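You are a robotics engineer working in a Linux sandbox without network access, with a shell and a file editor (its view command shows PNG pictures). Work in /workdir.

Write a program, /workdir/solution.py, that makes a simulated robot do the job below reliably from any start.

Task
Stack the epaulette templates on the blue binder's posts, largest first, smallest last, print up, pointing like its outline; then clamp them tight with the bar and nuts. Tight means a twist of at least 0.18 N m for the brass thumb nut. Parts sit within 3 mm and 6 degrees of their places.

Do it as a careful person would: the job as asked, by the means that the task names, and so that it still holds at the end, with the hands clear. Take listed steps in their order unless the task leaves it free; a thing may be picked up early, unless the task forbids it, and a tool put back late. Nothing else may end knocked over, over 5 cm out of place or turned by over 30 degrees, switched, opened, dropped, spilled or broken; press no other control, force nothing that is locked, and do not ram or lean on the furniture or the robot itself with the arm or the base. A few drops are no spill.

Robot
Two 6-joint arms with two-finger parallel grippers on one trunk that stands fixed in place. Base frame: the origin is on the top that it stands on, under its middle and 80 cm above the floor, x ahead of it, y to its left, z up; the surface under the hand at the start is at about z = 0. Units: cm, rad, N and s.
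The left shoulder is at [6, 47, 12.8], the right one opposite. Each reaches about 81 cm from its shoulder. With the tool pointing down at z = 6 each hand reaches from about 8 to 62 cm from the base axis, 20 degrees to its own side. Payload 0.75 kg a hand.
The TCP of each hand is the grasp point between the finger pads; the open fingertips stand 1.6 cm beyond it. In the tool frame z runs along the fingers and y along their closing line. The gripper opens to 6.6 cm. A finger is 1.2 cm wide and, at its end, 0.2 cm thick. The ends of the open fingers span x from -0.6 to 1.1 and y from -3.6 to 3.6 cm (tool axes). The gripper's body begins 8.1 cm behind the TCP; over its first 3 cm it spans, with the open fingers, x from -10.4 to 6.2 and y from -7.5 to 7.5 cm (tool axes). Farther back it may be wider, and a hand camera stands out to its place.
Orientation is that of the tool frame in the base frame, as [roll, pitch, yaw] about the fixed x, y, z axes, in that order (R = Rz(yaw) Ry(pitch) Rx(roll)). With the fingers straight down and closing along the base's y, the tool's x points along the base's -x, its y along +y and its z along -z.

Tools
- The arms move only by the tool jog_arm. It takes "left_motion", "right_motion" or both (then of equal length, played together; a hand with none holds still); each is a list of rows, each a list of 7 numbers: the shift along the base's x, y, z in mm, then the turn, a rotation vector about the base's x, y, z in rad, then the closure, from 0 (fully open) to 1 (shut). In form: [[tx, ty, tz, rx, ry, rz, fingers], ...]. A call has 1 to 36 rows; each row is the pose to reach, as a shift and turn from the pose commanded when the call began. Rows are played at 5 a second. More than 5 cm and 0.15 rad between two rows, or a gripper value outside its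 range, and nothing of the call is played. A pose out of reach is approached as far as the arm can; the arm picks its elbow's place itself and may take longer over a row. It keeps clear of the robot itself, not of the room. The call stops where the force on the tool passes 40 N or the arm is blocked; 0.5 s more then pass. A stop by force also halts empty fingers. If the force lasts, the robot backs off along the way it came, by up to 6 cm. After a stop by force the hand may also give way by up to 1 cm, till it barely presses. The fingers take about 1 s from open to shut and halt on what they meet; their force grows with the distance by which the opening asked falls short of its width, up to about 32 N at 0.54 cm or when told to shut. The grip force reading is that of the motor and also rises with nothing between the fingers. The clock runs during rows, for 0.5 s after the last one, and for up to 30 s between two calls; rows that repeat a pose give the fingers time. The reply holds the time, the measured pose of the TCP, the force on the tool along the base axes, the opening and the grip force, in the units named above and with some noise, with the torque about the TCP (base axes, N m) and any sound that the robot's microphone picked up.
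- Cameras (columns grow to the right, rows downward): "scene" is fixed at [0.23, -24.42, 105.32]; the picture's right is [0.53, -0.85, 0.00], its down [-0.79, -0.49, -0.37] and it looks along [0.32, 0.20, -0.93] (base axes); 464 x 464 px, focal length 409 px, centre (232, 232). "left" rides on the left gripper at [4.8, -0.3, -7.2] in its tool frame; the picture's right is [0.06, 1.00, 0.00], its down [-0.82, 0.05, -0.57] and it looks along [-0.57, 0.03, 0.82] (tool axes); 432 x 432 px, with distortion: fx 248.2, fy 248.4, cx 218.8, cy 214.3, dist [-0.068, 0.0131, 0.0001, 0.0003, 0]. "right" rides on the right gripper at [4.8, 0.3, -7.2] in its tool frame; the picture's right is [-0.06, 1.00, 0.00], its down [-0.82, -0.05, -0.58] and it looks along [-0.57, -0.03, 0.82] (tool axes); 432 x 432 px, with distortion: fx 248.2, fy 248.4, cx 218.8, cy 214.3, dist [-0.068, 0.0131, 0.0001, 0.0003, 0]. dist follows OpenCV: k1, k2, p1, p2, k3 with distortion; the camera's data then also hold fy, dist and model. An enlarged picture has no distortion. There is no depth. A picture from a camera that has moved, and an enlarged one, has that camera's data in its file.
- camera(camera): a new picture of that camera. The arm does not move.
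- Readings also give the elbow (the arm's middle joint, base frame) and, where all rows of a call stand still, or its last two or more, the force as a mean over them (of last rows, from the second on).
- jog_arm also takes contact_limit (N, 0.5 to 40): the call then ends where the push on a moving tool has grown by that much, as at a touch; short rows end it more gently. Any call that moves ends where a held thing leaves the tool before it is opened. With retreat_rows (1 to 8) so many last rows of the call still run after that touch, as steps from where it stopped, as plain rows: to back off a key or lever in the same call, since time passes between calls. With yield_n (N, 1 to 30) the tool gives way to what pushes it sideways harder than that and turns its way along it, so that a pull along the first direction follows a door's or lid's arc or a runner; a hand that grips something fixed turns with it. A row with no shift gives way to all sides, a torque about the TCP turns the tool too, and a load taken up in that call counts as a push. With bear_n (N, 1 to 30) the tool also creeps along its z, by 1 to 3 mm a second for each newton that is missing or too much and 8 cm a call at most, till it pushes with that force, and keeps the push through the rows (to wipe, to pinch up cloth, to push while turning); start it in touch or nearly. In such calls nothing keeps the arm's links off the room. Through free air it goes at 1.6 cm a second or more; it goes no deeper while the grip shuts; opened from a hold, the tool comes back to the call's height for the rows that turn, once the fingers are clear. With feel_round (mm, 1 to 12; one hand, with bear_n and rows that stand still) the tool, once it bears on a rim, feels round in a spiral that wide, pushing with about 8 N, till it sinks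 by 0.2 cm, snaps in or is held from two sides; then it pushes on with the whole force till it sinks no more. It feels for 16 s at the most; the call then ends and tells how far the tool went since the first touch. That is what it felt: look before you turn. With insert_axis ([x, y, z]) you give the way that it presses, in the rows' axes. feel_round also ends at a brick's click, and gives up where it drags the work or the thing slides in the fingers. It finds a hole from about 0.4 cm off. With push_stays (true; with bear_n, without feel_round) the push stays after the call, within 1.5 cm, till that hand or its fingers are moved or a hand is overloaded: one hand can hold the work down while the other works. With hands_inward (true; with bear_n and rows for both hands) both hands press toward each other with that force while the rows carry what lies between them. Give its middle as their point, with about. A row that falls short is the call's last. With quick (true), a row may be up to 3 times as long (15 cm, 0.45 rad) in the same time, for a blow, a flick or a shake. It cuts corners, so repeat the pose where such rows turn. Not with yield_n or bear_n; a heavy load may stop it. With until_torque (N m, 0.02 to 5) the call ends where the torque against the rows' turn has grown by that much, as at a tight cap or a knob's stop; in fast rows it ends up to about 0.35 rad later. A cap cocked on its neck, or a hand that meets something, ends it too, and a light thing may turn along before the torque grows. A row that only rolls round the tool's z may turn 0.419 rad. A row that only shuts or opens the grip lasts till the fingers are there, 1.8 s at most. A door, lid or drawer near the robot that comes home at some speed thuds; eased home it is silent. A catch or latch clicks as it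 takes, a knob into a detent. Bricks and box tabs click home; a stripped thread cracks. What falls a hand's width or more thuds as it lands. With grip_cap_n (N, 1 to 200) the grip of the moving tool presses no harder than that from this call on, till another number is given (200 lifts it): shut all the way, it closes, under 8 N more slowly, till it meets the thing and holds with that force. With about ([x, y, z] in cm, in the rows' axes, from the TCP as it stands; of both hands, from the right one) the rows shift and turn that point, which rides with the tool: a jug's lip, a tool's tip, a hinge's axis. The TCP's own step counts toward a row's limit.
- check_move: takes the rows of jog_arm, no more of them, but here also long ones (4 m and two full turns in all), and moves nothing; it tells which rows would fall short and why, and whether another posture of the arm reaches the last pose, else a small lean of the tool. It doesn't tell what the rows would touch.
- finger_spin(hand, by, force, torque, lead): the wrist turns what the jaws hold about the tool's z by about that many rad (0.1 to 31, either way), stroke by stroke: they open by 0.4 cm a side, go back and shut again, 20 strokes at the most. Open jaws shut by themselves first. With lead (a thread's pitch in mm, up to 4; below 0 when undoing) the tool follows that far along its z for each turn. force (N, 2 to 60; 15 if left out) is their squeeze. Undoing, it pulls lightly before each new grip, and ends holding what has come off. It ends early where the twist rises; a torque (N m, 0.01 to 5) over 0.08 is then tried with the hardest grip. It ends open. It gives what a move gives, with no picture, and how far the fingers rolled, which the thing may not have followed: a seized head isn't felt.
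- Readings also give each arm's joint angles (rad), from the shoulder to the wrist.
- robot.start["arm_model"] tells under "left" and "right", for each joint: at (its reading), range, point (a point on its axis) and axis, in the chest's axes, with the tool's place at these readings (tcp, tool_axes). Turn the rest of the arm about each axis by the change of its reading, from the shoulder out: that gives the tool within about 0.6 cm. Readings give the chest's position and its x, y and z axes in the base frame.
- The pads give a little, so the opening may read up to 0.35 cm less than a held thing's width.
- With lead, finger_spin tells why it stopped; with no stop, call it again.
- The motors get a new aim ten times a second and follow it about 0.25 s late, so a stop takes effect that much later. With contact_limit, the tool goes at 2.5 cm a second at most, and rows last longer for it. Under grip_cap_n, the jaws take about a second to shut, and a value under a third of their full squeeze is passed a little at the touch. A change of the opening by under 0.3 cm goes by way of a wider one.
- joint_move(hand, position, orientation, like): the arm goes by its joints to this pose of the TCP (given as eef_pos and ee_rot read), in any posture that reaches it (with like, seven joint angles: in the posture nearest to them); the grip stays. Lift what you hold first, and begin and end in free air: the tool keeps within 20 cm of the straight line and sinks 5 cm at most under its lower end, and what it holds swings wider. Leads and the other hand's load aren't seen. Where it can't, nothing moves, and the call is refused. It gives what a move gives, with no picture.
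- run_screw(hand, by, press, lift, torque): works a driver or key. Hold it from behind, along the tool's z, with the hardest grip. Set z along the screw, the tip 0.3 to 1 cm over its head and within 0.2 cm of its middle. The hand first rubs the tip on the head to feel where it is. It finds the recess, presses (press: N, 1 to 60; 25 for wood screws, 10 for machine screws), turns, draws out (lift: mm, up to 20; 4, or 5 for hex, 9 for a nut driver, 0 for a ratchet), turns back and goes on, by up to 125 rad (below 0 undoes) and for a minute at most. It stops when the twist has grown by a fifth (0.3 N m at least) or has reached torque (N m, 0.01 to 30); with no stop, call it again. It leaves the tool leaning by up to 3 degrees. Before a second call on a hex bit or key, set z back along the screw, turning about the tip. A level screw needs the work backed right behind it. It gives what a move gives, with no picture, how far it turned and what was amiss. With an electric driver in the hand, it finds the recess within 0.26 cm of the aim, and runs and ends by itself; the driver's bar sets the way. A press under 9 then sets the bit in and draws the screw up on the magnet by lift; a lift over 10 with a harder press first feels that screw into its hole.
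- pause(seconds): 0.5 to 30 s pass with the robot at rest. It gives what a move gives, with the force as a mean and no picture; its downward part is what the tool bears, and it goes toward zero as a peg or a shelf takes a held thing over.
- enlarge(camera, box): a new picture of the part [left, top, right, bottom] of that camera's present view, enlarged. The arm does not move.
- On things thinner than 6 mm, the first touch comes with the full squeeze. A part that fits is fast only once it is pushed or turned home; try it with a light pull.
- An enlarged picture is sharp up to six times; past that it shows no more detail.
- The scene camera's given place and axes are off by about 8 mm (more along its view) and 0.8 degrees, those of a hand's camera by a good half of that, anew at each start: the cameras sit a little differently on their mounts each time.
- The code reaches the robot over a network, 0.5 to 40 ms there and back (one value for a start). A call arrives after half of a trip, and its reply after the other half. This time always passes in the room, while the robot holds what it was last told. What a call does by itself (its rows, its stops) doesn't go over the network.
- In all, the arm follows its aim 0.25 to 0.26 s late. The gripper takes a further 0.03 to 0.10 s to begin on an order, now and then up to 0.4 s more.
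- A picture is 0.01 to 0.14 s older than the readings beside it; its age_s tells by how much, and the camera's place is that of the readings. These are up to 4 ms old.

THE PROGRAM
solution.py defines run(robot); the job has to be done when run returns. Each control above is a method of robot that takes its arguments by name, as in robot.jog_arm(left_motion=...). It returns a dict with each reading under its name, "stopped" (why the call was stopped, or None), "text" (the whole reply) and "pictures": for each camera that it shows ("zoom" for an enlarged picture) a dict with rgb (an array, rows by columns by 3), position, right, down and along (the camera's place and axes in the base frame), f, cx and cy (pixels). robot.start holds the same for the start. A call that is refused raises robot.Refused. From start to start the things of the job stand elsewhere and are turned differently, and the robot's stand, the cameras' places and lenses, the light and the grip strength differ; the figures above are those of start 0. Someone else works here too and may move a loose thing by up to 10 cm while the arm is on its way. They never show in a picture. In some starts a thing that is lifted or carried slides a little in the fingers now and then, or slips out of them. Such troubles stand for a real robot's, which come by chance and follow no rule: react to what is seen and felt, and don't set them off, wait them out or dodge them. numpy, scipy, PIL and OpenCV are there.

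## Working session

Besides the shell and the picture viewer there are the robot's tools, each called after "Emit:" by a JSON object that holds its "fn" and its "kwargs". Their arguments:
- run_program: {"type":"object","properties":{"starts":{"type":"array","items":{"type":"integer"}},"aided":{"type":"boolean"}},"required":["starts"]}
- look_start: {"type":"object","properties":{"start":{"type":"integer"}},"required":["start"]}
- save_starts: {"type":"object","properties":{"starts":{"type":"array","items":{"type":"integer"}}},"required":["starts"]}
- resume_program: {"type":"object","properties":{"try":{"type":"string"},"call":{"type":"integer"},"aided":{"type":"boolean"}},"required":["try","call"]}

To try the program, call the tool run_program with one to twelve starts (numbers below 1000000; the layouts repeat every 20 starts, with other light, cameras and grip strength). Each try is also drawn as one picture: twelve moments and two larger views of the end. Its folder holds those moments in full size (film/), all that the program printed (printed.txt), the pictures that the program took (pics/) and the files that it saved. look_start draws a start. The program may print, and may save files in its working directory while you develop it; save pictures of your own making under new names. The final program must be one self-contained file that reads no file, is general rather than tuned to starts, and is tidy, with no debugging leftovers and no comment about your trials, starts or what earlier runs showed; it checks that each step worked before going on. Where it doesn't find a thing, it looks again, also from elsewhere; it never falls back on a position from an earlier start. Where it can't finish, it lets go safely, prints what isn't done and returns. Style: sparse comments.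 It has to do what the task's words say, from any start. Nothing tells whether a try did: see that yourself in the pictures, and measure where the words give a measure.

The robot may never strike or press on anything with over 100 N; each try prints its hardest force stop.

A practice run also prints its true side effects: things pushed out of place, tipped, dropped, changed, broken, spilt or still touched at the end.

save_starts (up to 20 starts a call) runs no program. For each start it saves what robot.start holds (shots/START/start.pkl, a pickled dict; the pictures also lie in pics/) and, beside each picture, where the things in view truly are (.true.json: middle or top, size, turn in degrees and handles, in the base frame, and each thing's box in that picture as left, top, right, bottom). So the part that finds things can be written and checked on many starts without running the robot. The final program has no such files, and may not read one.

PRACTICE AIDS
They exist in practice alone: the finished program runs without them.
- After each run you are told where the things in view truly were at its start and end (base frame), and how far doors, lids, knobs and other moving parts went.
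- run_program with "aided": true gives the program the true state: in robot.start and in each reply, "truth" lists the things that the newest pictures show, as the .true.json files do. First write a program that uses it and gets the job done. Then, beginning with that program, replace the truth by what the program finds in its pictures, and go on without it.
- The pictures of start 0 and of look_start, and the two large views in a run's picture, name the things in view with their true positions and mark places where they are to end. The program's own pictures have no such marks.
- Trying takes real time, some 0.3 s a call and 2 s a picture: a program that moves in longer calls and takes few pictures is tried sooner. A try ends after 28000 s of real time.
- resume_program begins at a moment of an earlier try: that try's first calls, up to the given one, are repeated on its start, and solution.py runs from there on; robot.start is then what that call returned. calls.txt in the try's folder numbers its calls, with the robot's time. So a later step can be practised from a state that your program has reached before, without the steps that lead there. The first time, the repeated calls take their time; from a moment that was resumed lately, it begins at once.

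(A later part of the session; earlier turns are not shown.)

```bash
cd /workdir && cat src/a_head.py src/d_arm.py
```

```text
"""Stack the epaulette templates on the binder's posts and clamp them with the bar and nuts.

Lengths are in cm. A flat part's frame has its origin on the top face, midway between the holes,
with x toward the point and z up.
"""
from copy import copy
from functools import partial
from itertools import product

import cv2
import numpy as np
from scipy.ndimage import gaussian_filter1d, map_coordinates
from scipy.spatial.transform import Rotation

UP = np.array([0.0, 0.0, 1.0])
DOWN = np.diag([-1.0, 1.0, -1.0])

BOARD_Z, PAD_Z, PLATE_Z, POST_Z = 0.9, 1.7, 2.1, 6.9
HOLE_X = 3.0
SIZES = ["3XL", "2XL", "XL", "L", "M", "S"]
NUT_RADIUS, NUT_HEIGHT, NUT_BORE = 1.34, 1.4, 0.4
# Sideways shifts to try in turn where a part doesn't go on.
SEEKING = 0.15 * np.array([(0, 0), (0, 0), (0, 1), (0, -1), (1, 0), (-1, 0)])


class Trouble(Exception):
    """A step did not work."""


class Lost(Trouble):
    """A part was not found anywhere."""


def turn(v):
    return cv2.Rodrigues(np.asarray(v, float))[0]


def rotvec(R):
    return Rotation.from_matrix(R).as_rotvec()


def norm(v):
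    return float(np.linalg.norm(v))


class Pose:
    def __init__(self, p=(0, 0, 0), R=None):
        self.p = np.array(p, float)
        self.R = np.eye(3) if R is None else R

    def __matmul__(self, other):
        return Pose(self.R @ other.p + self.p, self.R @ other.R)

    def __call__(self, points):
        return np.asarray(points, float) @ self.R.T + self.p

    def inv(self):
        return Pose(-self.R.T @ self.p, self.R.T)

    def raised(self, dz):
        return Pose(self.p + dz * UP, self.R)

    def nudged(self, d):
        """Shifted by d[:3] and turned about its origin by d[3:], in the outer frame's axes."""
        return Pose(self.p + d[:3], turn(d[3:]) @ self.R)

    def minus(self, other):
        return np.r_[self.p - other.p, rotvec(self.R @ other.R.T)]

    @property
    def yaw(self):
        return float(np.arctan2(self.R[1, 0], self.R[0, 0]))

    @property
    def tilt(self):
        return float(np.arccos(np.clip(self.R[2, 2], -1, 1)))


def level(x, y, z, yaw=0.0):
    return Pose((x, y, z), turn(yaw * UP))


def pointing_down(yaw, lean=0.0):
    """Tool axes with the camera looking toward yaw; leaning brings the camera overhead."""
    return turn(yaw * UP) @ turn((0, lean, 0)) @ DOWN


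# ---------------------------------------------------------------- arms

JOINTS = [0, 1, 3, 4, 5, 6]
MAX_SPAN = 58.0
MAX_SAG = 0.05
# How far friction lets each joint trail its command, and how uncertain a small step of it is.
PLAY = np.array([0.004, 0.012, 0.006, 0.003, 0.0025, 0.004])
JERK = np.array([0.0012, 0.003, 0.003, 0.002, 0.002, 0.002])
# Spread of an arm's unknown errors: joint zeros, sag, base pose, camera mount.
ERROR_SPREAD = np.r_[np.radians([0.9, 0.4, 0.4, 2.5, 1.6, 3.2]), [0.003] * 4,
                     [0.35] * 3, [0.004] * 3, [0.4] * 3, [0.007] * 3]


class Arm:
    """One arm: its kinematics with calibrated errors, and moves that allow for joint friction."""

    def __init__(self, robot, side):
        self.robot, self.side, self.sign = robot, side, 1 if side == "left" else -1
        start, model = robot.start, robot.start["arm_model"][side]
        chest = Pose(start["chest position"], np.array(start["chest axes"], float).T)
        self.zero, self.range = np.array(model["at"])[JOINTS], np.array(model["range"])[JOINTS]
        self.pivots = chest(np.array(model["point"])[JOINTS])
        self.axes = np.array(model["axis"])[JOINTS] @ chest.R.T
        self.axes /= np.linalg.norm(self.axes, axis=1)[:, None]
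        self.home = chest @ Pose(model["tcp"], Rotation.from_matrix(np.array(model["tool_axes"]).T).as_matrix())
        self.roll_sign = np.sign(self.axes[5] @ self.home.R[:, 2])
        self.wrist = self.home.inv()(self.pivots[4])
        self.error = np.zeros(len(ERROR_SPREAD))
        self.play, self.lag = PLAY.copy(), np.zeros(6)
        self.closure = 0.0
        self.read(start)
        self.given_mount = self.chain(self.q)[0].inv() @ View(start["pictures"][side]).pose
        self.command, self.sag = self.q.copy(), np.zeros(6)

    def anchor(self):
        """Gives the command afresh. After a stop it is known only roughly, and a roll would wobble."""
        pose, angles = self.chain(self.command)[0], np.array(self.reply[self.side + "_joint angles"])
        angles[JOINTS] = self.command
        self.call("joint_move", hand=self.side, position=pose.p.tolist(), like=angles.tolist(),
                  orientation=Rotation.from_matrix(pose.R).as_euler("xyz").tolist())
        self.lag = np.clip(self.command - self.q - self.sag, -self.play, self.play)

    def call(self, control, **arguments):
        try:
            self.read(getattr(self.robot, control)(**arguments))
        except self.robot.Refused as refusal:
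            raise Trouble(f"a move of the {self.side} arm was refused: {refusal}") from None
        return self.reply["stopped"]

    def chain(self, q):
        """Tool pose and Jacobian of the ideal arm."""
        link, axes, pivots = Pose(), [], []
        for axis, pivot, angle in zip(self.axes, self.pivots, q - self.zero):
            axes.append(link.R @ axis)
            pivots.append(link(pivot))
            R = turn(axis * angle)
            link = link @ Pose(pivot - R @ pivot, R)
        tool = link @ self.home
        return tool, np.r_[np.cross(axes, tool.p - np.array(pivots)).T, np.array(axes).T]

    def true_chain(self, q, error=None):
        error = self.error if error is None else error
        q = q + error[:6]
        q[1:5] += error[6:10] * self.chain(q)[1][2, 1:5] / 30
        tool, jacobian = self.chain(q)
        return Pose(self.pivots[1]).nudged(error[10:16]) @ Pose(-self.pivots[1]) @ tool, jacobian

    def mount(self, error=None):
        return self.given_mount.nudged((self.error if error is None else error)[16:])

    @property
    def tool(self):
        return self.true_chain(self.q)[0]

    @property
    def spin(self):
        """How far the tool is rolled about its z from looking away from the shoulder."""
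        return self.q[5] * self.roll_sign

    @property
    def twist(self):
        """The torque that opposes a positive roll."""
        return -self.torque @ self.tool.R[:, 2]

    def facing(self, point, spin, lean=0.0):
        out = point - self.pivots[1]
        return pointing_down(np.arctan2(out[1], out[0]) - spin, lean)

    def solve(self, pose, q, chain=None):
        for _ in range(40):
            tool, jacobian = (chain or self.true_chain)(q)
            miss = pose.minus(tool)
            if np.abs(miss).max() < 2e-5:
                return q
            step = np.linalg.lstsq(jacobian, miss, rcond=1e-5)[0]
            q = q + step * min(1, 0.5 / np.abs(step[:5]).max())
        return None

    def span(self, pose):
        return norm(pose(self.wrist) - self.pivots[1])

    def posture(self, pose, margin=0.06):
        """Elbow-up joint angles for this tool pose, or None where it is out of reach."""
        if self.span(pose) > MAX_SPAN + 1.5:
            return None
        out = pose(self.wrist) - self.pivots[1]
        q = np.array([np.arctan2(out[1], out[0]) * self.axes[0, 2], 0.2, 1.4, 0, 1.5, 0])
        tool, jacobian = self.true_chain(q)
        q[5] = rotvec(pose.R @ tool.R.T) @ jacobian[3:, 5]
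        q = self.solve(pose, q)
        if q is None:
            return None
        q[5] = (q[5] + np.pi) % (2 * np.pi) - np.pi
        return q if np.all((q > self.range[:, 0] + margin) & (q < self.range[:, 1] - margin)) else None

    def reaches(self, *poses):
        return all(self.span(pose) < MAX_SPAN and self.posture(pose, 0.15) is not None for pose in poses)

    def above(self, pose, height):
        """The pose lifted to that height, and drawn toward the shoulder as far as the reach asks."""
        pose = pose.raised(max(height - pose.p[2], 0))
        out = pose(self.wrist) - self.pivots[1]
        excess = norm(out[:2]) - np.sqrt((MAX_SPAN + 1) ** 2 - out[2] ** 2)
        return Pose(pose.p - max(excess, 0) * out * (1, 1, 0) / norm(out[:2]), pose.R)

    def read(self, reply):
        side = self.side
        tool = Pose(reply[side + "_eef_pos"], Rotation.from_euler("xyz", reply[side + "_ee_rot"]).as_matrix())
        angles = np.array(reply[side + "_joint angles"])[JOINTS]
        q = self.solve(tool, angles, self.chain)
        self.q = angles if q is None else q
        self.force, self.torque = np.array(reply[side + "_force"]), np.array(reply[side + "_torque"])
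        self.width, self.reply = reply[side + "_width"], reply

    def play_rows(self, rows, command, **options):
        rows = [[*(10 * row[:3]).tolist(), *row[3:].tolist(), self.closure] for row in rows]
        stopped = self.call("jog_arm", **{self.side + "_motion": rows}, **options)
        self.command = self.q + self.sag if stopped else command
        return stopped

    def follow(self, path, rest=0, **options):
        """Plays joint angles. Each joint's command leads it by its friction lag, on the side it moves to."""
        start, lag, last, rows = self.q, self.lag.copy(), self.q.copy(), [np.zeros(6)]
        origin = self.chain(self.command)[0]
        for q in path:
            moves = np.abs(q - last) > 0.0007
            lag[moves] = (np.sign(q - last) * self.play)[moves]
            last[moves] = q[moves]
            row = self.chain(last + lag + self.sag)[0].minus(origin)
            pieces = int(max(norm((row - rows[-1])[:3]) / 4.8, norm((row - rows[-1])[3:]) / 0.145)) + 1
            rows += list(np.linspace(rows[-1], row, pieces + 1)[1:])
        rows = [0.6 * rows[1], rows[1]] if len(rows) == 2 and rest > 1 else rows[1:]
        stopped = self.play_rows(rows + rows[-1:] * rest, last + lag + self.sag, **options)
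        if stopped:
            self.lag = np.zeros(6)
            return stopped
        short = np.where(np.abs(last - start) < 0.05, last - self.q, 0)
        if rest > 1 and np.abs(last - start).max() < 0.05 and norm(self.force) < 8:
            learnt = self.play + 0.12 * np.sign(lag) * short * (lag * self.lag < 0)
            self.play = np.clip(learnt, 0.5 * PLAY, 1.8 * PLAY)
        self.lag = np.clip(lag + short, -self.play, self.play)
        self.sag = np.clip(self.command - self.q - self.lag, -MAX_SAG, MAX_SAG)
        return None

    def relax(self):
        """Takes the friction lag out of the command, so that the joints don't creep."""
        self.lag = np.zeros(6)
        self.follow([self.q])

    def roll(self, angle, step=0.4, rest=0, **options):
        """Turns the tool about its own z, which takes the last joint alone."""
        origin, count = self.chain(self.command)[0], int(abs(angle) / step) + 1
        rows = list(np.outer(np.arange(1, count + 1) / count, np.r_[0, 0, 0, origin.R[:, 2] * angle]))
        command = self.command + np.r_[np.zeros(5), angle * self.roll_sign]
        command = self.solve(origin @ level(0, 0, 0, angle), command, self.chain)
        stopped = self.play_rows(rows + rows[-1:] * rest, command, **options)
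        self.lag = np.clip(self.command - self.q - self.sag, -self.play, self.play)
        return stopped

    def line(self, pose, step=3.0):
        """Joint path that takes the tool straight to the pose."""
        goal = self.posture(pose)
        if goal is None:
            raise Trouble(f"the {self.side} hand cannot reach {np.round(pose.p, 1)}")
        here, path = self.tool, []
        d = pose.minus(here)
        swing = max(norm(d[3:]), abs(goal[5] - self.q[5]) - abs(goal[0] - self.q[0]))
        count = int(max(norm(d[:3]) / step, swing / 0.1)) + 1
        for s in np.arange(1, count + 1) / count:
            q = self.q + s * (goal - self.q)
            straight = self.solve(Pose(here.p + s * d[:3], self.true_chain(q)[0].R), q)
            path.append(q if straight is None else straight)
        return path

    def move(self, pose, step=3.0, rest=0, **options):
        path = self.line(pose, step)
        while path:
            stopped = self.follow(path[:26], rest if len(path) <= 26 else 0, **options)
            if stopped:
                return stopped
            path = path[26:]
        return None

    def go(self, pose, **options):
        stopped = self.move(pose, **options)
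        if stopped:
            raise Trouble(f"the {self.side} arm was {stopped}")

    def step(self, pose, point=(0, 0, 0), weights=(1, 1, 1, 4, 4, 4), within=0.0):
        """A small step toward the pose, by those joints that will bring the tool's point nearest."""
        tool, jacobian = self.true_chain(self.q)
        arm = tool.R @ point
        jacobian = np.r_[jacobian[:3] + np.cross(jacobian[3:].T, arm).T, jacobian[3:]] * np.c_[list(weights)]
        miss = (pose @ Pose(point)).minus(tool @ Pose(point)) * weights
        best, change = norm(miss) ** 2, None
        if norm(miss) < within:
            return False
        for free in map(np.array, product((False, True), repeat=6)):
            dq = np.zeros(6)
            dq[free] = np.linalg.lstsq(jacobian[:, free], miss, rcond=1e-4)[0] if free.any() else 0
            doubt = free * JERK * np.where(dq * self.lag < 0, 1.5, 1) + 0.05 * np.abs(dq)
            cost = norm(jacobian @ dq - miss) ** 2 + norm(jacobian * doubt) ** 2
            if cost < best - 1e-9:
                best, change = cost, dq
        if change is None:
            return False
        if np.abs(change).max() > 0.06:
            self.go(pose, step=1.0, rest=2)
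        elif self.follow([self.q + change], 2):
            raise Trouble(f"the {self.side} arm was {self.reply['stopped']}")
        return True

    def settle(self, pose, within, tries=4, **options):
        for _ in range(tries):
            if not self.step(pose, within=within, **options):
                break
            print("    trim", mm(self.tool.minus(pose)), self.force)  #DBG
            if norm(self.force) > 12:
                break

    def aim_width(self, width):
        """Sets the opening that the fingers take during the next move."""
        self.closure = float(np.clip(1 - width / 6.6, 0, 1))

    def grip(self, width, rest=1, **options):
        self.aim_width(width)
        return self.roll(0.0, rest=rest, **options)

    def look(self):
        picture = self.robot.camera(camera=self.side)["pictures"][self.side]
        tool = self.tool
        view = View(picture, tool @ self.mount())
        view.hide_fingers(tool, self.width)
        return view


class Calibration:
    """Least-squares estimate of both arms' errors and the binder's pose from pictures."""

    def __init__(self, arms, binder):
        self.arms, self.first = arms, binder
        self.offset, self.sightings = np.zeros(3), []

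    def binder(self, offset=None):
        x, y, yaw = self.offset if offset is None else offset
        return self.first.nudged(np.array([x, y, 0, 0, 0, yaw]))

    def loosen(self):
        """Lets the binder have moved since the sightings so far."""
        self.sightings = [(k, lambda error, _, miss=miss, then=self.offset: miss(error, then), whiten)
                          for k, miss, whiten in self.sightings]

    def add_binder(self, arm, view, fit):
        q, seen = arm.q.copy(), view.pose.inv() @ fit.pose

        def miss(error, offset):
            return (arm.true_chain(q, error)[0] @ arm.mount(error) @ seen).minus(self.binder(offset))

        self.add(arm, miss, fit.covariance + np.diag(np.repeat([0.025, 0.002], 3) ** 2))

    def add_fingers(self, arm, view, fit):
        seen, axes = view.pose.inv() @ fit.pose, np.kron(np.eye(2), fit.pose.R)

        def miss(error, offset):
            return (arm.mount(error) @ seen).minus(Pose())

        self.add(arm, miss, axes.T @ fit.covariance @ axes + np.diag(np.repeat([0.03, 0.01], 3) ** 2))

    def add(self, arm, miss, covariance):
        self.sightings.append((self.arms.index(arm), miss, np.linalg.inv(np.linalg.cholesky(covariance))))
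        n = len(ERROR_SPREAD)
        prior = np.diag(np.r_[2.0, 2.0, 0.2, ERROR_SPREAD, ERROR_SPREAD] ** -2.0)
        x = np.concatenate([self.offset] + [a.error for a in self.arms])
        for _ in range(3 if len(self.sightings) < 16 else 1):
            information, pull = prior.copy(), prior @ x
            for k, misses, whiten in self.sightings:
                own = np.r_[0:3, 3 + k * n:3 + (k + 1) * n]
                values = np.array([misses(y[3:], y[:3]) for y in x[own] + 1e-5 * np.eye(n + 4, n + 3, -1)]) @ whiten.T
                jacobian = (values[1:] - values[0]) / 1e-5
                weight = 1 / max(1.0, norm(values[0]) / 5) if misses is not miss else 1.0
                information[np.ix_(own, own)] += weight * jacobian @ jacobian.T
                pull[own] += weight * jacobian @ values[0]
            x = x - np.linalg.solve(information, pull)
        self.offset = x[:3]
        for k, a in enumerate(self.arms):
            a.error = x[3 + k * n:3 + (k + 1) * n]
```

```bash
cd /workdir && cat src/f_job.py src/g_flats.py
```

```text
# ---------------------------------------------------------------- the work place

class Spot:
    """Where a part was seen. Only a close look tells the templates' sizes apart for sure."""

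    def __init__(self, shape, pose, sure=False):
        self.shape, self.pose, self.sure = shape, pose, sure


class Bench:
    """The arms, the cameras and what they have found."""

    def __init__(self, robot):
        self.arms = [Arm(robot, "left"), Arm(robot, "right")]
        self.scene = SceneCamera(robot)
        self.calibration, self.busy, self.taken_from = None, None, None
        self.spots, self.stacked, self.capped = [], [], []

    @property
    def binder(self):
        return self.calibration.binder()

    @property
    def top(self):
        return PLATE_Z + sum(shape.thickness for shape in self.stacked)

    def on_posts(self, z):
        return self.binder.raised(z - PLATE_Z)

    def post(self, side):
        return self.on_posts(POST_Z)((side * HOLE_X, 0, 0))

    def stack_corners(self):
        heights = np.cumsum([shape.thickness for shape in self.stacked])
        return self.binder([(*corner, z) for shape, z in zip(self.stacked, heights) for corner in shape.corners])

    def travel(self, arm, pose, rest=0):
        """Goes to the pose, over the posts where the way is long."""
        here = arm.tool
        if norm((pose.p - here.p)[:2]) > 3 or norm(pose.minus(here)[3:]) > 0.4:
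            height = max(POST_Z + 4.0, min(pose.p[2], here.p[2]))
            for via in (here, pose):
                above = arm.above(via, height)
                if above.p[2] > via.p[2] + 0.8:
                    arm.go(above)
        arm.go(pose, rest=rest)

    def park(self, arm, wide=False):
        if wide:
            self.travel(arm, Pose((30, 52 * arm.sign, 25), DOWN))
        else:
            self.travel(arm, Pose((28, 44 * arm.sign, 19), pointing_down(np.pi / 2 * arm.sign)))
        if self.busy is arm:
            self.busy = None

    def take_turn(self, arm):
        if self.busy not in (None, arm):
            self.park(self.busy)
        self.busy = arm

    def clear_view(self):
        for arm in self.arms:
            if arm.tool.p[1] * arm.sign < 50:
                self.park(arm, wide=True)

    def overlook(self, point, distance):
        """Brings an open hand to that distance from the point, with its camera above it."""
        arms = sorted(self.arms, key=lambda arm: norm(point - arm.pivots[1]) - 4 * (arm is self.busy))
        for lean, arm, spin in product((0.3, 0.15, 0.45, 0.6), arms, (0, 1, -1, 2, -2, 2.7, -2.7)):
            axes = arm.facing(point, spin, lean)
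            pose = Pose(point - distance * axes[:, 2], axes)
            if arm.reaches(pose):
                self.take_turn(arm)
                arm.closure = 0.0
                self.travel(arm, pose, rest=3)
                return arm
        raise Trouble(f"no hand reaches over {np.round(point)}")

    def let_go(self):
        """Frees the busy hand and lifts it. What it still holds goes back where it was taken from."""
        arm = self.busy
        if arm is None:
            return
        if self.taken_from is not None:
            arm.grip(0, rest=3)
            if arm.width > 1:
                try:
                    self.travel(arm, self.taken_from.raised(1.5), rest=1)
                    arm.go(self.taken_from.raised(0.3), step=0.5, rest=1)
                except Trouble:
                    pass
            self.taken_from = None
        if arm.closure == 1 and arm.width > 1:
            arm.grip(arm.width + 1.4)
        arm.move(arm.above(arm.tool, POST_Z + 4.5))

    def find_binder(self):
        for _ in range(3):
            self.clear_view()
            score, pose = self.scene.look().match(PLATE, (35, 0), np.array([27, 42]), [PLATE_Z],
                                                  np.radians(np.arange(0, 180, 4)), 4)[0]
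            if score > 0.45:
                view = self.scene.enlarge(pose.p, 11)
                yaws = np.r_[around(pose.yaw, 0.09, 7), around(pose.yaw + np.pi, 0.09, 7)]
                score, pose = view.match(OUTLINE, pose.p, 1.5, [PLATE_Z], yaws)[0]
                print("binder", score, pose.p, np.degrees(pose.yaw))  #DBG
                if score > 0.3:
                    return pose
        raise Trouble("the binder was not found")

    def sight_binder(self, arm, reach=0.0, moved=False):
        """Looks at the binder's outline and refines the calibration with it."""
        view, guess = arm.look(), self.binder
        plate = copy(view)
        if self.stacked:
            plate.clear = view.clear.copy()
            plate.hide(self.stack_corners())
        fit = plate.fit(OUTLINE, guess)
        if reach > 0 or not fit.good(0.6):
            guess = view.match(OUTLINE, guess.p, reach or 3, around(PLATE_Z, 1.2, 5), around(guess.yaw, 0.2, 15))[0][1]
            fit = plate.fit(OUTLINE, plate.fit(OUTLINE, guess, (0.8, 0.08), (12, 9, 6)).pose)
        print(f"  binder {arm.side} {fit.support:.2f} {fit.seen:.2f}", mm(fit.pose.minus(self.binder)))  #DBG
        if fit.good(0.6):
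            if moved or (self.stacked and norm((fit.pose.p - self.binder.p)[:2]) > 0.3):
                self.calibration.loosen()
            self.calibration.add_binder(arm, view, fit)
        return view, fit.good(0.6)

    def sight_fingers(self, arm, view):
        view.clear[3:-3, 3:-3] = 1
        fit = view.fit(Fingers(arm.width), view.pose @ arm.mount().inv(), (0.5, 0.004), (24, 16, 10, 6, 4, 2.5, 2))
        if fit.good(0.6):
            self.calibration.add_fingers(arm, view, fit)

    def calibrate(self, arm):
        self.take_turn(arm)
        arm.closure, good = 0.0, 0
        for height, spin, lean in ((15, 0, 0.45), (12, -1.3, 0.3), (11.5, -0.6, 0.0), (10.5, 0, 0.3)):
            while True:
                axes = pointing_down(arm.sign * np.pi / 2, lean) @ turn(-arm.sign * spin * UP)
                pose = Pose(self.binder.p + (0, 0, height - PLATE_Z), axes)
                if arm.reaches(pose) or lean > 0.75:
                    break
                lean += 0.05
            self.travel(arm, pose, rest=4)
            view, found = self.sight_binder(arm, 4.0 if good == 0 else 1.5)
            good += found
            if found and good <= 2:
                self.sight_fingers(arm, view)
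        if good < 2:
            raise Trouble(f"the {arm.side} hand's camera does not find the binder")
        print("  errors", np.degrees(arm.error[:6]).round(1), arm.error[16:19].round(2), self.binder.p.round(2), np.degrees(self.binder.yaw).round(1))  #DBG

    def prepare(self):
        for arm in self.arms:
            arm.anchor()
        first = self.find_binder()
        self.calibration = Calibration(self.arms, first)
        for arm in self.arms:
            self.calibrate(arm)
        self.scene.shift = self.binder.p - first.p

    def note(self, shape, pose, sure=False):
        """Keeps a sighting, unless a surer one stands for the same thing."""
        same = [spot for spot in self.spots if norm((spot.pose.p - pose.p)[:2]) < 2.0]
        if sure or not any(spot.sure for spot in same):
            print("  noted", shape.name, pose.p, f"{np.degrees(pose.yaw):.0f} {np.degrees(pose.tilt):.0f}", sure) if not same or sure else 0  #DBG
            self.spots = [spot for spot in self.spots if spot not in same] + [Spot(shape, pose, sure)]

    def note_all(self, view, shape, centre, reach, close=False):
        """Notes the parts of the shape's kind that the view shows, but for those on the binder."""
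        if shape is NUT:
            found, done = spot_nuts(view, centre, reach), [self.post(side) for side in self.capped]
        else:
            found = spot_flat_parts(view, centre, reach, *[(1.3, 2.1), (0.5, 0.08)] * close)
            done = [self.binder.p] * bool(self.stacked)
        for other, fit in found:
            if all(norm((fit.pose.p - place)[:2]) > 3 for place in done):
                self.note(other, fit.pose, close and fit.good(0.85))

    def survey(self, shape):
        """Searches the table with the scene camera."""
        self.clear_view()
        for centre in TABLE_TILES:
            view = self.scene.enlarge(centre, TILE_REACH + 6)
            if view is not None:
                self.note_all(view, shape, centre, TILE_REACH)

    def scan(self, shape, centre):
        """Searches a part of the table with a hand's camera."""
        try:
            arm = self.overlook(np.r_[centre, BOARD_Z], 15)
        except Trouble:
            return
        self.note_all(arm.look(), shape, centre, 13, True)

    def likeliest(self, shape):
        def doubt(spot):
            if spot.shape is shape:
                return -spot.sure
            if spot.sure or shape not in TEMPLATES or spot.shape not in TEMPLATES:
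                return np.inf
            return abs(TEMPLATES.index(spot.shape) - TEMPLATES.index(shape) + 0.2)

        return min((spot for spot in self.spots if doubt(spot) < 2.5), key=doubt, default=None)

    def candidates(self, shape):
        """The spots where the part may lie. When they run out, the table is searched again."""
        scans = [partial(self.scan, centre=centre) for centre in CLOSE_TILES]
        for search in [None, self.survey] + scans + [self.survey]:
            if search:
                search(shape)
            for _ in range(8):
                spot = self.likeliest(shape)
                if spot is None:
                    break
                self.spots.remove(spot)
                yield spot
        raise Lost(f"the {shape.name} was not found")

    def grasp(self, arm, shape, pose):
        """Sets the open fingers down round a part and shuts them."""
        arm.settle(pose.raised(0.4), 0.3, 2)
        arm.settle(pose, 0.12, 3)
        print("  at grasp", mm(arm.tool.minus(pose)), arm.force)  #DBG
        self.taken_from = arm.tool
        arm.grip(0, grip_cap_n=200)
        print("  width", arm.width, shape.width, arm.reply[arm.side + "_finger_force"])  #DBG
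        if abs(arm.width - shape.width) > 0.6:
            raise Trouble(f"the fingers missed the {shape.name}")

    def release(self, arm):
        arm.grip(arm.width + 1.5)
        self.taken_from = None

    def lower_onto_post(self, arm, touching, point, lever, gaps):
        """Lowers the hand from the pose where what it holds just touches the posts' tips."""
        options = dict(point=point, weights=(1, 1, 1, 3, 3, lever))
        arm.settle(touching.raised(0.4), 0.1, 3, **options)
        sag = arm.sag
        for gap in gaps:
            arm.step(touching.raised(gap), **options)
            print(f"  gap {gap}", mm((arm.tool @ Pose(point)).minus(touching.raised(gap) @ Pose(point))), arm.force)  #DBG
        arm.sag = sag


# ---------------------------------------------------------------- templates and bar

def flat_grasp(shape, place, flip, lean):
    """Tool pose in the part's frame: tips across its width, past its lower face where there is room."""
    axes = pointing_down(flip * np.pi, lean)
    under = place.p[2] - shape.thickness
    room = under - (BOARD_Z if under > BOARD_Z - 0.4 else 0.0)
    past = -0.15 if shape is BAR else np.clip(room - 0.1, -0.02, 0.25)
    tips = np.array([0 if shape is BAR else -0.4, 0, TIP_HALF * abs(np.sin(lean)) - shape.thickness - past])
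    return Pose(tips - axes @ (TIP_X, 0, TIP_Z), axes)


class Stacker:
    """Puts the templates and the bar on the posts."""

    def __init__(self, bench):
        self.bench = bench

    def plan(self, shape, place):
        """The arm and grasp, as upright as may be, that reach both the part and the posts."""
        bench = self.bench
        arms = sorted(bench.arms, key=lambda arm: norm(place.p - arm.pivots[1]))
        ends = place, place.raised(7), bench.on_posts(PLATE_Z), bench.on_posts(POST_Z + 2.5)
        for leans in ((0.15, 0.25, 0.35, 0.45, 0.55, 0.65), (0.0, -0.15, -0.3)):
            for arm, lean in product(arms, leans):
                grasp = flat_grasp(shape, place, arm.sign * np.sin(bench.binder.yaw) < 0, lean)
                if arm.reaches(*[end @ grasp for end in ends]):
                    return arm, grasp
        raise Trouble(f"the {shape.name} is out of reach")

    def aligned(self, shape, pose):
        """The pose with noise in its tilt dropped, and the bar's ends named as at the binder."""
        if shape is BAR and np.cos(pose.yaw - self.bench.binder.yaw) < 0:
            pose = pose @ level(0, 0, 0, np.pi)
        return level(*pose.p, pose.yaw) if pose.tilt < 0.04 else pose

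    def sight(self, view, shape, guess, reach):
        """What lies near the guess, as (shape, pose), or None."""
        heights = (0.0, -0.8) if reach > 2 else (0.0,)
        pose = guess @ view.within(guess).match(shape, (0, 0), reach, heights, around(0, 0.12, 9))[0][1]
        slack = (0.4, 0.04)
        found, fit = (shape, view.fit(shape, pose, slack)) if shape is BAR else identify_template(view, pose, slack)
        print(f"  sight {found.name} {fit.support:.2f} {fit.seen:.2f}", fit.pose.p.round(2), np.degrees([fit.pose.yaw, fit.pose.tilt]).round(1))  #DBG
        return (found, self.aligned(found, fit.pose)) if fit.good() else None

    def locate(self, shape):
        """Finds the part with a hand's camera."""
        bench = self.bench
        for spot in bench.candidates(shape):
            guess = spot.pose if spot.sure else level(*spot.pose.p[:2], PAD_Z + shape.thickness, spot.pose.yaw)
            guess = self.aligned(spot.shape, guess)
            arm, grasp = self.plan(shape, guess)
            bench.take_turn(arm)
            arm.closure = 0.0
            bench.travel(arm, guess.raised(7) @ grasp, rest=3)
            view = arm.look()
            seen = self.sight(view, shape, guess, 2.5)
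            if seen is None:
                bench.note_all(view, shape, guess.p, 12, True)
            elif seen[0] is shape:
                return seen[1]
            else:
                bench.note(*seen, True)

    def pick(self, shape):
        bench = self.bench
        place = self.locate(shape)
        arm, grasp = self.plan(shape, place)
        bench.take_turn(arm)
        arm.aim_width(shape.width + 1.5)
        bench.travel(arm, place.raised(1.5) @ grasp, rest=3)
        seen = self.sight(arm.look(), shape, place, 1.0)
        if seen is None or seen[0] is not shape:
            raise Trouble(f"the {shape.name} is not where it was")
        bench.grasp(arm, shape, seen[1] @ grasp)
        return arm, arm.tool.inv() @ seen[1]

    def sight_held(self, arm, shape, hold):
        """The part's pose in the hand."""
        fit = fit_held(arm.look(), shape, arm.tool @ hold)
        print(f"  held {fit.support:.2f} {fit.seen:.2f}", mm(((arm.tool @ hold).inv() @ fit.pose).minus(Pose())))  #DBG
        if not fit.good(0.6 if shape is BAR else 0.75, 0.4):
            raise Trouble(f"the {shape.name} is not seen in the hand")
        return arm.tool.inv() @ fit.pose

    def thread(self, arm, shape, hold):
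        """Brings the holes over the posts and lets go just above the stack."""
        bench = self.bench
        holes = [(x, 0, -shape.thickness) for x in (-HOLE_X, HOLE_X)]

        def tool_for(gap):
            return bench.on_posts(POST_Z + gap + shape.thickness) @ hold.inv()

        arm.go(arm.above(arm.tool, tool_for(2.0).p[2]), step=2.0)
        arm.go(tool_for(2.0))
        for shift in SEEKING:
            arm.go(tool_for(1.2), step=1.0, rest=3)
            hold = self.sight_held(arm, shape, hold)
            bench.lower_onto_post(arm, tool_for(0).nudged(np.r_[shift, 0, 0, 0, 0]), hold.p, HOLE_X, (0.0, -0.45, -0.9))
            hold = self.sight_held(arm, shape, hold)
            print("  holes", bench.on_posts(POST_Z).inv()((arm.tool @ hold)(holes)).ravel())  #DBG
            misses = bench.on_posts(POST_Z).inv()((arm.tool @ hold)(holes)) - [(x, 0, 0) for x, _, _ in holes]
            if misses[:, 2].max() < -0.45 and np.abs(misses[:, :2]).max() < 0.5:
                break
            arm.go(arm.tool.raised(1.5), step=0.8)
        else:
            raise Trouble(f"the {shape.name} does not go over the posts")
        start = arm.tool
        lowest = start(np.r_[hold(holes), [(TIP_X + x, 0, TIP_Z) for x in (-TIP_HALF, TIP_HALF)]])[:, 2].min()
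        depth = max(lowest - bench.top - 0.4, 0)
        for dz in np.linspace(0, depth, int(depth / 1.5) + 2)[1:]:
            arm.go(start.raised(-dz), step=0.6, rest=1)
            print(f"  down {dz:.1f}", mm(arm.tool.minus(start.raised(-dz))), arm.force)  #DBG
        bench.release(arm)
        arm.go(arm.above(start, POST_Z + 4.0), step=1.5, rest=3)

    def is_seated(self, arm, shape):
        """Whether the part lies on the stack. Where it lies higher up, that is noted."""
        bench = self.bench
        view, _ = bench.sight_binder(arm)
        seat = bench.on_posts(bench.top + shape.thickness)
        fit = view.best_fit(shape.mark, [seat, seat.raised(0.3)], (0.15, 0.15, 0.3, 0.02, 0.02, 0.02))
        print(f"  placed {fit.support:.2f} {fit.seen:.2f}", mm(fit.pose.minus(seat)))  #DBG
        miss = fit.pose.minus(seat)
        if fit.good(0.6, 0.4) and norm(miss[:2]) < 0.3 and -0.5 < miss[2] < 0.22 and norm(miss[3:]) < 0.06:
            return True
        heights = np.arange(POST_Z + shape.thickness, seat.p[2] + 0.7, -0.5)
        hits = view.match(shape, seat.p, 4, heights, ALL_ROUND, 6, 3)
        fit = view.best_fit(shape.mark, [pose for _, pose in hits], (0.5, 0.1))
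        if fit.good(0.75) and fit.pose.p[2] > seat.p[2] + 0.7:
            bench.note(shape, fit.pose, True)
        return False

    def stack(self, shape):
        bench = self.bench
        for _ in range(6):
            try:
                arm, hold = self.pick(shape)
                self.thread(arm, shape, hold)
            except Lost:
                raise
            except Trouble as trouble:
                print("TROUBLE", trouble)  #DBG
                arm = bench.busy
                bench.let_go()
                if arm is None or norm((arm.tool.p - bench.binder.p)[:2]) > 6:
                    bench.survey(shape)
                    continue
                arm = bench.overlook(bench.on_posts(POST_Z).p, 4.5)
            if self.is_seated(arm, shape):
                bench.stacked.append(shape)
                return
            if not any(spot.sure and spot.shape is shape for spot in bench.spots):
                bench.survey(shape)
        raise Trouble(f"the {shape.name} is not on the posts")
```

```bash
cd /workdir && cat src/e_find.py; cat runs/013_start2/out.txt | tail -60 | cut -c1-200
```

```text
# ---------------------------------------------------------------- finding things

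TABLE_TILES = [(x, y) for x in (22, 50) for y in (6, 34, -22)]
TILE_REACH = 15.0
CLOSE_TILES = [(x, y) for y in (0, 18, -18, 34, -34) for x in (34, 18, 50)]
ALL_ROUND = np.radians(np.arange(0, 360, 4))
NUT_HEIGHTS = (BOARD_Z + NUT_HEIGHT, NUT_HEIGHT)


def around(value, spread, count):
    return value + np.linspace(-spread, spread, count)


def identify_template(view, guess, slack):
    """Which template lies near the guess, and its fit."""
    fits = []
    for shape in TEMPLATES:
        pose = view.match(shape, guess.p, 1.2, [guess.p[2]], around(guess.yaw, 0.06, 5))[0][1]
        fits.append(view.fit(shape, pose, slack))
    k = int(np.argmax([fit.support for fit in fits]))
    return TEMPLATES[k], fits[k]


def spot_flat_parts(view, centre, reach, heights=(1.8,), slack=(0.3, 0.3, 0.3, 0.02, 0.02, 0.05)):
    """The (shape, fit) pairs of the templates and the bar that the view shows."""
    guesses = [hit for k in (1, 4) for hit in view.match(TEMPLATES[k], centre, reach, heights, ALL_ROUND, 5, 6)]
    found = []
    for score, pose in sorted(guesses, key=lambda hit: -hit[0]):
        if score > 0.36 and all(norm((pose.p - fit.pose.p)[:2]) > 3.2 for _, fit in found):
            shape, fit = identify_template(view, pose, slack)
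            if fit.good(0.6):
                found.append((shape, fit))
    score, pose = view.match(BAR, centre, reach, np.add(heights, 0.4), ALL_ROUND[:45], 7)[0]
    fit = view.fit(BAR, pose, slack)
    if score > 0.45 and fit.good(0.55):
        found.append((BAR, fit))
    return found


def fit_held(view, shape, pose):
    """A flat part between the fingers, where it can have slid along its length and tipped."""
    tips = [Pose((0, 0, z), turn((0, pitch, 0))) for pitch in (0, -0.12, 0.12, -0.25, 0.25) for z in (0, -0.4, 0.4)]
    slides = [Pose((x, 0, 0)) for x in sorted(np.arange(-8, 9) * 0.4, key=abs)]
    for changes in (tips, slides, tips, slides):
        fit = view.best_fit(shape.mark, [pose @ change for change in changes], (0.3, 0.08, 0.25, 0.02, 0.1, 0.015),
                            enough=0.88)
        if fit.good(0.88):
            break
        x, _, z, _, pitch, _ = (pose.inv() @ fit.pose).minus(Pose())
        pose = pose @ Pose((x, 0, z), turn((0, pitch, 0)))
    return fit


def dark_spots(view, centre, reach, z, count):
    """Places on the plane z where something the size of the nut's bore is darker than all round it."""
    scale, low = 8, np.asarray(centre[:2]) - reach - 1
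    rgb, clear = view.flatten(low, low + 2 * reach + 2, z, scale)
    light = np.log(cv2.GaussianBlur(rgb.mean(2), (0, 0), 1.0) + 15)
    ring = cv2.circle(np.zeros((13, 13), np.uint8), (6, 6), 6, 1)
    depth = (cv2.erode(light, ring) - light) * cv2.erode(clear, ring) * (cv2.blur(rgb[..., 0], (13, 13)) > 45)
    for _ in range(count):
        _, top, _, spot = cv2.minMaxLoc(depth)
        if top > 0.15:
            yield np.r_[low + np.array(spot) / scale, z]
        cv2.circle(depth, spot, scale, 0.0, -1)


def fit_nut(view, guesses, slack=(0.4, 0.4, 0.4, 0.003, 0.003, 0.01)):
    pixels = view.focal[0] / norm(guesses[0].p - view.pose.p)
    return view.best_fit(NUT, guesses, slack, np.maximum(pixels * np.array([0.3, 0.2, 0.15, 0.14]), 2), 0.78)


def identify_nut(view, bore, heights):
    """The fit of a nut whose bore is seen at this point: level at one of the heights, or else tilted."""
    sight = bore - view.pose.p
    points = [bore + sight * (z - bore[2]) / sight[2] for z in heights]
    fit = max((fit_nut(view, [Pose(p)], (0.3, 0.3, 0.02, 0.003, 0.003, 0.01)) for p in points),
              key=lambda fit: fit.support)
    if fit.support < 0.7:
        guesses = [Pose(points[0], turn(tilt * axis)) for tilt in (0.35, 0.8, 1.2) for axis in circle_edges(0, 1, 8)[0]]
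        tilted = fit_nut(view, [g for g in guesses if g.R[:, 2] @ sight < -0.35 * norm(sight)], (0.4, 0.2))
        if tilted.support > fit.support + 0.15:
            return tilted
    return fit


def is_brass(colours):
    red, green, blue = np.median(colours, 0)
    return blue < 0.8 * min(red, green) or min(red, green, blue) > 190


def is_nut(view, fit):
    """A fair fit does where the face is evenly shaded."""
    points = fit.pose(NUT.face)
    if not (fit.good(0.55, 0.6) and is_brass(view.colours(points))):
        return False
    light = np.log(view.colours(points).mean(1) + 15)
    plane = np.c_[NUT.face[:, :2], np.ones(len(points))][view.shows(view.project(points))]
    return fit.support > 0.7 or np.abs(plane @ np.linalg.lstsq(plane, light, rcond=None)[0] - light).mean() < 0.03


def spot_nuts(view, centre, reach, heights=NUT_HEIGHTS):
    bores = [bore for bore in dark_spots(view, centre, reach, np.mean(heights), 6)
             if is_brass(view.colours(NUT.face + bore))]
    return [(NUT, fit) for fit in (identify_nut(view, bore, heights) for bore in bores) if is_nut(view, fit)]


def merge(sightings):
    """The point that best agrees with (camera, point) pairs, each surer across its sight than along it."""
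    sights = [(point - camera) / norm(point - camera) for camera, point in sightings]
    weights = [np.eye(3) - 0.97 * np.outer(sight, sight) for sight in sights]
    return np.linalg.solve(sum(weights), sum(w @ point for w, (_, point) in zip(weights, sightings)))


def roughness(view, points):
    """How much edge the picture shows at these points; a bare surface shows little."""
    light = np.log(cv2.GaussianBlur(view.rgb, (0, 0), 1.5) + 40)
    slope = np.hypot(cv2.Sobel(light, -1, 1, 0), cv2.Sobel(light, -1, 0, 1)).mean(2) / 8
    uv = view.project(points)
    return np.where(view.shows(uv), map_coordinates(slope, [uv[..., 1], uv[..., 0]], order=1), 0.01)


class SceneCamera:
    def __init__(self, robot):
        self.robot = robot
        self.shift = np.zeros(3)
        self.whole = View(robot.start["pictures"]["scene"])

    def look(self):
        self.whole = View(self.robot.camera(camera="scene")["pictures"]["scene"])
        return self.whole

    def enlarge(self, centre, reach):
        """Enlarged view of a square of the table, or None where that is out of the picture."""
        uv = self.whole.project(np.c_[rectangle(reach, reach) + centre[:2], np.ones(4)] - self.shift)
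        rows, columns = self.whole.clear.shape
        low, high = np.maximum(uv.min(0), 0), np.minimum(uv.max(0), (columns, rows))
        if np.any(high - low < 24):
            return None
        reply = self.robot.enlarge(camera="scene", box=[int(v) for v in (*low, *high)])
        view = View(reply["pictures"]["zoom"])
        view.pose = Pose(view.pose.p + self.shift, view.pose.R)
        return view


[86]   placed 1.00 1.00 [-0.5  0.7 -0.1  0.4 -0.2 -0.2]
[86] == stack the template XL 138.6
[90]   sight template XL 0.98 1.00 [ 39.26 -13.06   2.16] [-90.    0.7]
[92]   sight template XL 0.99 1.00 [ 39.28 -13.13   2.12] [-90.    0.6]
[93]     trim [-2.9  2.8 -1.   1.3  0.2  0.5] [1.  0.5 0.6]
[94]     trim [-1.3  5.5  1.6  2.9  0.2  0.6] [-0.6  0.7 -0.3]
[95]     trim [-2.9  3.1  0.5  1.4  0.2  0.7] [-1.4 -2.  -0.2]
[96]     trim [-0.7  5.   1.1  1.8 -0.4  0.5] [-0.1  0.   0.6]
[97]     trim [-0.2  5.   2.5  2.5 -0.2  0.8] [ 0.5 -0.6  1.4]
[97]   at grasp [-0.2  5.   2.5  2.5 -0.2  0.8] [ 0.5 -0.6  1.4]
[98]   width 4.48 4.550000000000001 32.5
[102]   held 1.00 1.00 [-0.   0.4 -0.   0.2 -0.   0.6]
[103]     trim [  0.6  -1.  -20.8   0.1  -0.3  -1.3] [-1.9  2.8  1.4]
[104]     trim [  0.6  -1.3 -22.1   1.1  -0.9  -1.2] [1.1 4.1 0.1]
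[105]     trim [  0.3  -1.4 -13.9   2.5  -1.6  -1. ] [ 0.9  4.4 -1.3]
[106]   gap 0.0 [ 0.6 -0.9 -9.4  2.6 -1.8 -1.1] [ 0.5  3.7 -1.5]
[107]   gap -0.45 [ 0.7 -0.2 -6.1  2.9 -2.2 -1.4] [-0.8  3.2 -0.9]
[108]   gap -0.9 [ 0.7  0.5 -6.4  3.7 -2.2 -1.4] [0.4 1.6 0.8]
[109]   held 0.99 1.00 [0.  0.  0.1 0.  0.  0. ]
[109]   holes [-3.07  0.15 -1.33  2.92  0.02 -1.73]
[110]   down 0.9 [ 0.1 -0.2  5.   1.6 -0.6 -0.1] [-3.5 -8.3 12.9]
[111]   down 1.9 [ 0.9  1.6 12.8  2.1 -0.9 -0.1] [ -8.7 -17.5  19.7]
[114]   binder right 0.82 0.99 [ 1.2  1.   0.5 -0.1 -0.4 -0. ]
[114]   placed 1.00 1.00 [ 2.   0.6 -0.3  0.4 -0.5 -0. ]
[114] == stack the template L 174.0
[118]   sight template L 1.00 1.00 [23.53 30.76  2.11] [-89.8   0.1]
[120]   sight template L 1.00 0.96 [23.49 30.72  2.05] [-89.8   0.2]
[121]     trim [-0.5  0.6  0.4  1.   1.3  0. ] [-0.6 -0.7  1.6]
[122]     trim [-0.1  0.3 -0.9  1.4  1.7 -0.2] [-0.2  0.1  1.2]
[123]     trim [-0.5 -0.7 -0.7  0.7  2.  -0.5] [-0.6 -1.4  1. ]
[124]     trim [ 0.2  0.4 -0.6  0.8  2.1 -0.4] [-0.2 -1.1 -0.6]
[124]   at grasp [ 0.2  0.4 -0.6  0.8  2.1 -0.4] [-0.2 -1.1 -0.6]
[125]   width 4.16 4.247058823529411 32.7
[129]   held 1.00 0.78 [-0.2  0.3  0.3  0.  -0.3  0.2]
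[130]     trim [-1.3  0.1  1.7 -0.9 -0.2  0.5] [ 2.  -3.  -0.1]
[131]     trim [-0.5 -0.3 -0.8 -1.3 -1.  -0.1] [ 1.6 -2.4 -0.4]
[132]     trim [-1.7  0.6 -0.9 -1.1 -0.6 -0.2] [ 0.9 -0.8 -1.2]
[133]   gap 0.0 [ 0.1  1.1 -0.1 -1.3 -1.4  0.5] [ 2.4 -0.9  0.7]
[134]   gap -0.45 [ 0.6  1.   3.5 -2.  -1.9  0.6] [1.  1.7 4.2]
[135]   gap -0.9 [ 0.7  1.2 -1.2 -1.8 -1.6  0.4] [1.7 0.8 1.7]
[136]   held 1.00 0.79 [-0.   0.  -0.3 -0.1  1.3 -0.1]
[136]   holes [-3.12  0.06 -1.07  2.88  0.09 -1.02]
[137]   down 0.9 [ 0.1 -0.3  1.2 -0.2 -0.   0.1] [0.  0.7 7.4]
[138]   down 1.8 [ 0.2 -0.3 10.1 -0.7 -0.4  0.2] [-3.6  6.3 17.7]
[141]   binder left 0.47 0.95 [ 0.4  1.5  5.4  5.1 -2.4  0.8]
[141]   placed 0.97 1.00 [ 0.9  1.2 17.4 -0.2 -1.8  0.5]
[152]   sight template M 1.00 1.00 [39.52 30.82  2.06] [-89.9   0. ]
[152]   noted template M [39.52 30.82  2.06] -90 0 True
[157]   sight template S 1.00 1.00 [ 31.25 -13.14   2.03] [-90.    0.6]
[157]   noted template S [ 31.25 -13.14   2.03] -90 0 True
[170]   noted template S [ 31.22 -12.74   2.11] -90 2 True
[170]   noted clamp bar [23.81  8.93  2.42] 90 1 True
[175]   noted template M [39.47 30.66  2.17] -90 1 True
[175]   noted clamp bar [24.04  8.86  2.27] 90 1 True
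[177]   noted clamp bar [24.04  8.82  2.49] 90 0 True
[179]   noted template M [39.46 30.63  1.98] -90 1 True
[181]   noted template M [39.55 30.87  2.11] -90 1 True
[183]   noted template 3XL [26.28 37.24  2.72] 0 5 False
[185]   noted template M [39.58 30.8   1.94] -90 0 True
[201] Stopped: the template L was not found. Not done: stack the template L, stack the template M, stack the template S, stack the clamp bar, put on the first nut, put on the second nut, tighten the f
```

```bash
cd /workdir && grep -E "==|down|holes|placed|gap|TROUBLE|at grasp" runs/013_start14/out.txt | cut -c1-140 | head -120
```

```text
[0] == find the binder 0.0
[23] == stack the template 3XL 44.5
[39]   at grasp [-1.6 -0.6 -1.2  0.5  1.9 -0.2] [-0.3 -0.3  0.4]
[47]   gap 0.0 [-0.6 -0.4  0.7 -2.  -1.   0.5] [ 1.8 -1.9  0. ]
[48]   gap -0.45 [-0.8  0.8 -0.5 -2.4 -1.7  0.3] [ 1.3 -1.4 -1. ]
[49]   gap -0.9 [ 0.7  0.3  0.4 -2.7 -2.1  0.3] [-0.8  0.5  0.6]
[50]   holes [-3.    0.07 -1.    2.99  0.1  -0.72]
[51]   down 1.0 [-0.7  1.1 -0.1 -0.1 -0.   0.1] [-0.4 -0.4  1.6]
[52]   down 2.0 [-1.6  0.9 -3.3  0.1  0.3 -0.1] [ 0.2 -0.6  1.4]
[53]   down 3.1 [-1.4  0.8 -2.6  0.1  0.3 -0.2] [ 0.5 -1.   0.1]
[56]   placed 0.97 1.00 [-0.7  1.5 -0.1 -0.2 -0.2 -0.1]
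[56] == stack the template 2XL 102.7
[68]   at grasp [-0.3 -0.7 -0.6  0.  -0.1  0.1] [0.2 1.  1.3]
[77]   gap 0.0 [-0.2  0.4  2.6  0.1 -0.4 -0.4] [1.3 3.  0. ]
[78]   gap -0.45 [ 0.7  0.5  3.2  0.5 -0.8 -0.7] [1.8 2.3 2.1]
[79]   gap -0.9 [-0.4 -0.2  0.1  0.7 -0.9 -0.5] [0.8 2.1 1. ]
[80]   holes [-2.99 -0.01 -0.86  3.01 -0.06 -0.93]
[81]   down 1.4 [-0.1 -0.2  1.4  0.4 -0.  -0.3] [-0.7  0.4  0.5]
[82]   down 2.8 [ 0.1 -1.3 -2.1 -0.1  0.1 -0.2] [1.  0.6 1.3]
[85]   placed 0.99 1.00 [ 0.7 -0.4 -0.3  0.   0.   0.3]
[85] == stack the template XL 142.1
[94]   at grasp [ 0.8 -1.6 -0.5  0.1  0.4  0.4] [-1.1 -1.1  0.9]
[103]   gap 0.0 [-0.5  0.3 -0.   0.5  0.4  0. ] [ 1.9  4.2 -0.7]
[104]   gap -0.45 [ 0.3  0.5  3.9  0.3 -0.4  0.1] [-0.5 -1.7 -0.4]
[105]   gap -0.9 [ 0.  -0.  -0.5 -0.3  0.   0.1] [-1.  -2.3  0.2]
[106]   holes [-2.99 -0.01 -0.97  3.01  0.01 -0.94]
[107]   down 1.2 [-0.4  0.7  3.2  0.4 -0.1  0.3] [-0.5 -3.5  4.7]
[108]   down 2.4 [ 0.3  2.  14.6  1.6 -0.2  0.4] [ -3.4 -11.3  14. ]
[111]   placed 0.43 1.00 [-2.7 -1.5 -1.3 -0.3  0.2  1.1]
[117] TROUBLE the template XL is not where it was
[120]   placed 0.29 1.00 [-0.8 -0.5 -3.3  0.1  0.2  1. ]
[128]   at grasp [ 0.  -0.  -0.6  0.4  0.9 -0.2] [ 0.3 -0.3  0.6]
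[137]   gap 0.0 [-0.8  0.7 -0.1 -0.7  0.1  0.1] [ 1.7 -1.2  1.1]
[138]   gap -0.45 [-0.3  0.3  4.5 -1.3 -0.6 -0. ] [ 0.6 -0.2  5.4]
[139]   gap -0.9 [ 0.1 -0.5  8.8 -1.6 -1.  -0.3] [-3.   4.6 16.5]
[140]   holes [-2.94  0.03 -0.07  3.06  0.    0.  ]
[145]   gap 0.0 [ 0.  -0.4  0.8  0.9  1.   0.1] [-2.1  1.   0.1]
[146]   gap -0.45 [ 1.4 -0.3  3.9  1.2  1.1 -0.1] [-2.   2.2  4.8]
[147]   gap -0.9 [ 2.2 -1.3  8.1  1.3  1.1 -0.5] [-4.7  5.2 17. ]
[148]   holes [-2.88  0.24 -0.08  3.12  0.18 -0.04]
[154]   gap 0.0 [-0.5 -0.5  0.  -1.5 -1.4  0.5] [ 1.3 -1.   1.3]
[155]   gap -0.45 [-0.6 -0.6  4.3 -1.4 -1.7  0.2] [-1.4 -0.1  9.3]
[156]   gap -0.9 [-0.2 -1.2  8.6 -1.4 -2.  -0. ] [-5.6  4.3 19.5]
[157]   holes [-3.03 -0.   -0.08  2.97 -0.    0.01]
[163]   gap 0.0 [ 0.4  0.1  0.4  0.7  0.7 -0.4] [-2.3  0.3 -1.2]
[164]   gap -0.45 [ 1.  -0.3  3.9  0.7  0.7 -0.4] [-2.4  2.1  6.6]
[165]   gap -0.9 [ 2.1 -1.7  8.3  0.7  0.9 -0.4] [-5.1  5.2 16. ]
[166]   holes [-2.68  0.23 -0.07  3.32  0.18 -0.05]
[172]   gap 0.0 [ 0.2 -0.1  0.4  0.1 -0.3 -0.1] [ 1.8 -1.5  0.2]
[173]   gap -0.45 [ 0.3 -0.1  4.2 -0.5 -1.   0.1] [ 1.5 -0.7  3.5]
[174]   gap -0.9 [ 0.7 -0.5  8.5 -0.6 -1.1  0.1] [-2.   2.9 14.5]
[175]   holes [-2.95  0.23 -0.08  3.05  0.24 -0.02]
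[182]   gap 0.0 [0.3 0.1 0.5 1.2 1.4 0.3] [-1.2  2.6  2.5]
[183]   gap -0.45 [ 1.7 -1.4  3.9  1.2  1.4 -0.4] [-2.3  2.8  5.5]
[184]   gap -0.9 [ 3.5 -3.3  8.1  0.2  0.3 -0.2] [-1.4  3.7 17.3]
[185]   holes [-2.68  0.21 -0.08  3.32  0.19 -0.05]
[186] TROUBLE the template XL does not go over the posts
[193]   placed 0.98 0.99 [-0.1 -0.  -0.5  0.5 -0.1 -0. ]
[193] == stack the template L 281.8
[203]   at grasp [1.  0.2 1.1 0.9 1.6 0. ] [ 0.4 -0.6 -1.3]
[212]   gap 0.0 [ 0.2  0.8  0.1 -1.9 -0.7  0.2] [ 2.2 -2.3 -0.1]
[213]   gap -0.45 [-0.7  0.4 -1.3 -2.6 -1.  -0.1] [ 2.7 -1.8 -0.7]
[214]   gap -0.9 [-0.1  0.3  1.  -3.  -1.3  0.1] [ 1.1 -1.4 -0.1]
[215]   holes [-3.01  0.   -0.95  2.98  0.01 -0.64]
[216]   down 1.1 [-0.4 -0.8 -0.  -0.2  0.  -0. ] [-0.6 -0.3  1.3]
[217]   down 2.2 [ 0.7  0.7 -0.7  0.1 -0.1 -0.1] [ 0.3 -0.7  1.6]
[220]   placed 1.00 1.00 [ 0.7  0.8 -0.2 -0.6  0.1 -0. ]
[220] == stack the template M 318.9
[226]   at grasp [ 0.6 -0.1  0.6  0.4  1.  -0.1] [0.9 0.  1.3]
[235]   gap 0.0 [ 2.2 -0.4  1.3  0.5  0.9 -0. ] [ 0.7 -1.2 -0.9]
[236]   gap -0.45 [ 2.  -1.   4.   0.1  0.4  0. ] [ 1.9 -0.6  1.6]
[237]   gap -0.9 [ 2.1 -1.1  8.7 -1.  -1.   0.2] [1.6 0.4 9.7]
[238]   holes [-2.89  0.21 -0.06  3.11  0.22 -0.02]
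[245]   gap 0.0 [ 0.3  0.3  0.2 -0.7  2.5 -0.6] [-0.7 -0.2  0.8]
[246]   gap -0.45 [-0.1  1.1  0.3 -0.3  2.9 -0.6] [0.6 0.7 0.8]
[247]   gap -0.9 [ 0.5  0.7 -1.3  0.6  1.5 -0.2] [ 0.2 -0.3  0. ]
[248]   holes [-3.07  0.05 -1.    2.93  0.03 -1.06]
[249]   down 1.4 [-0.2 -1.5  5.6 -0.7 -0.3 -0.3] [-2.4  4.1 14.2]
[252]   placed 1.00 1.00 [ 0.6 -1.1 13.5  0.2  0.9 -0.6]
```

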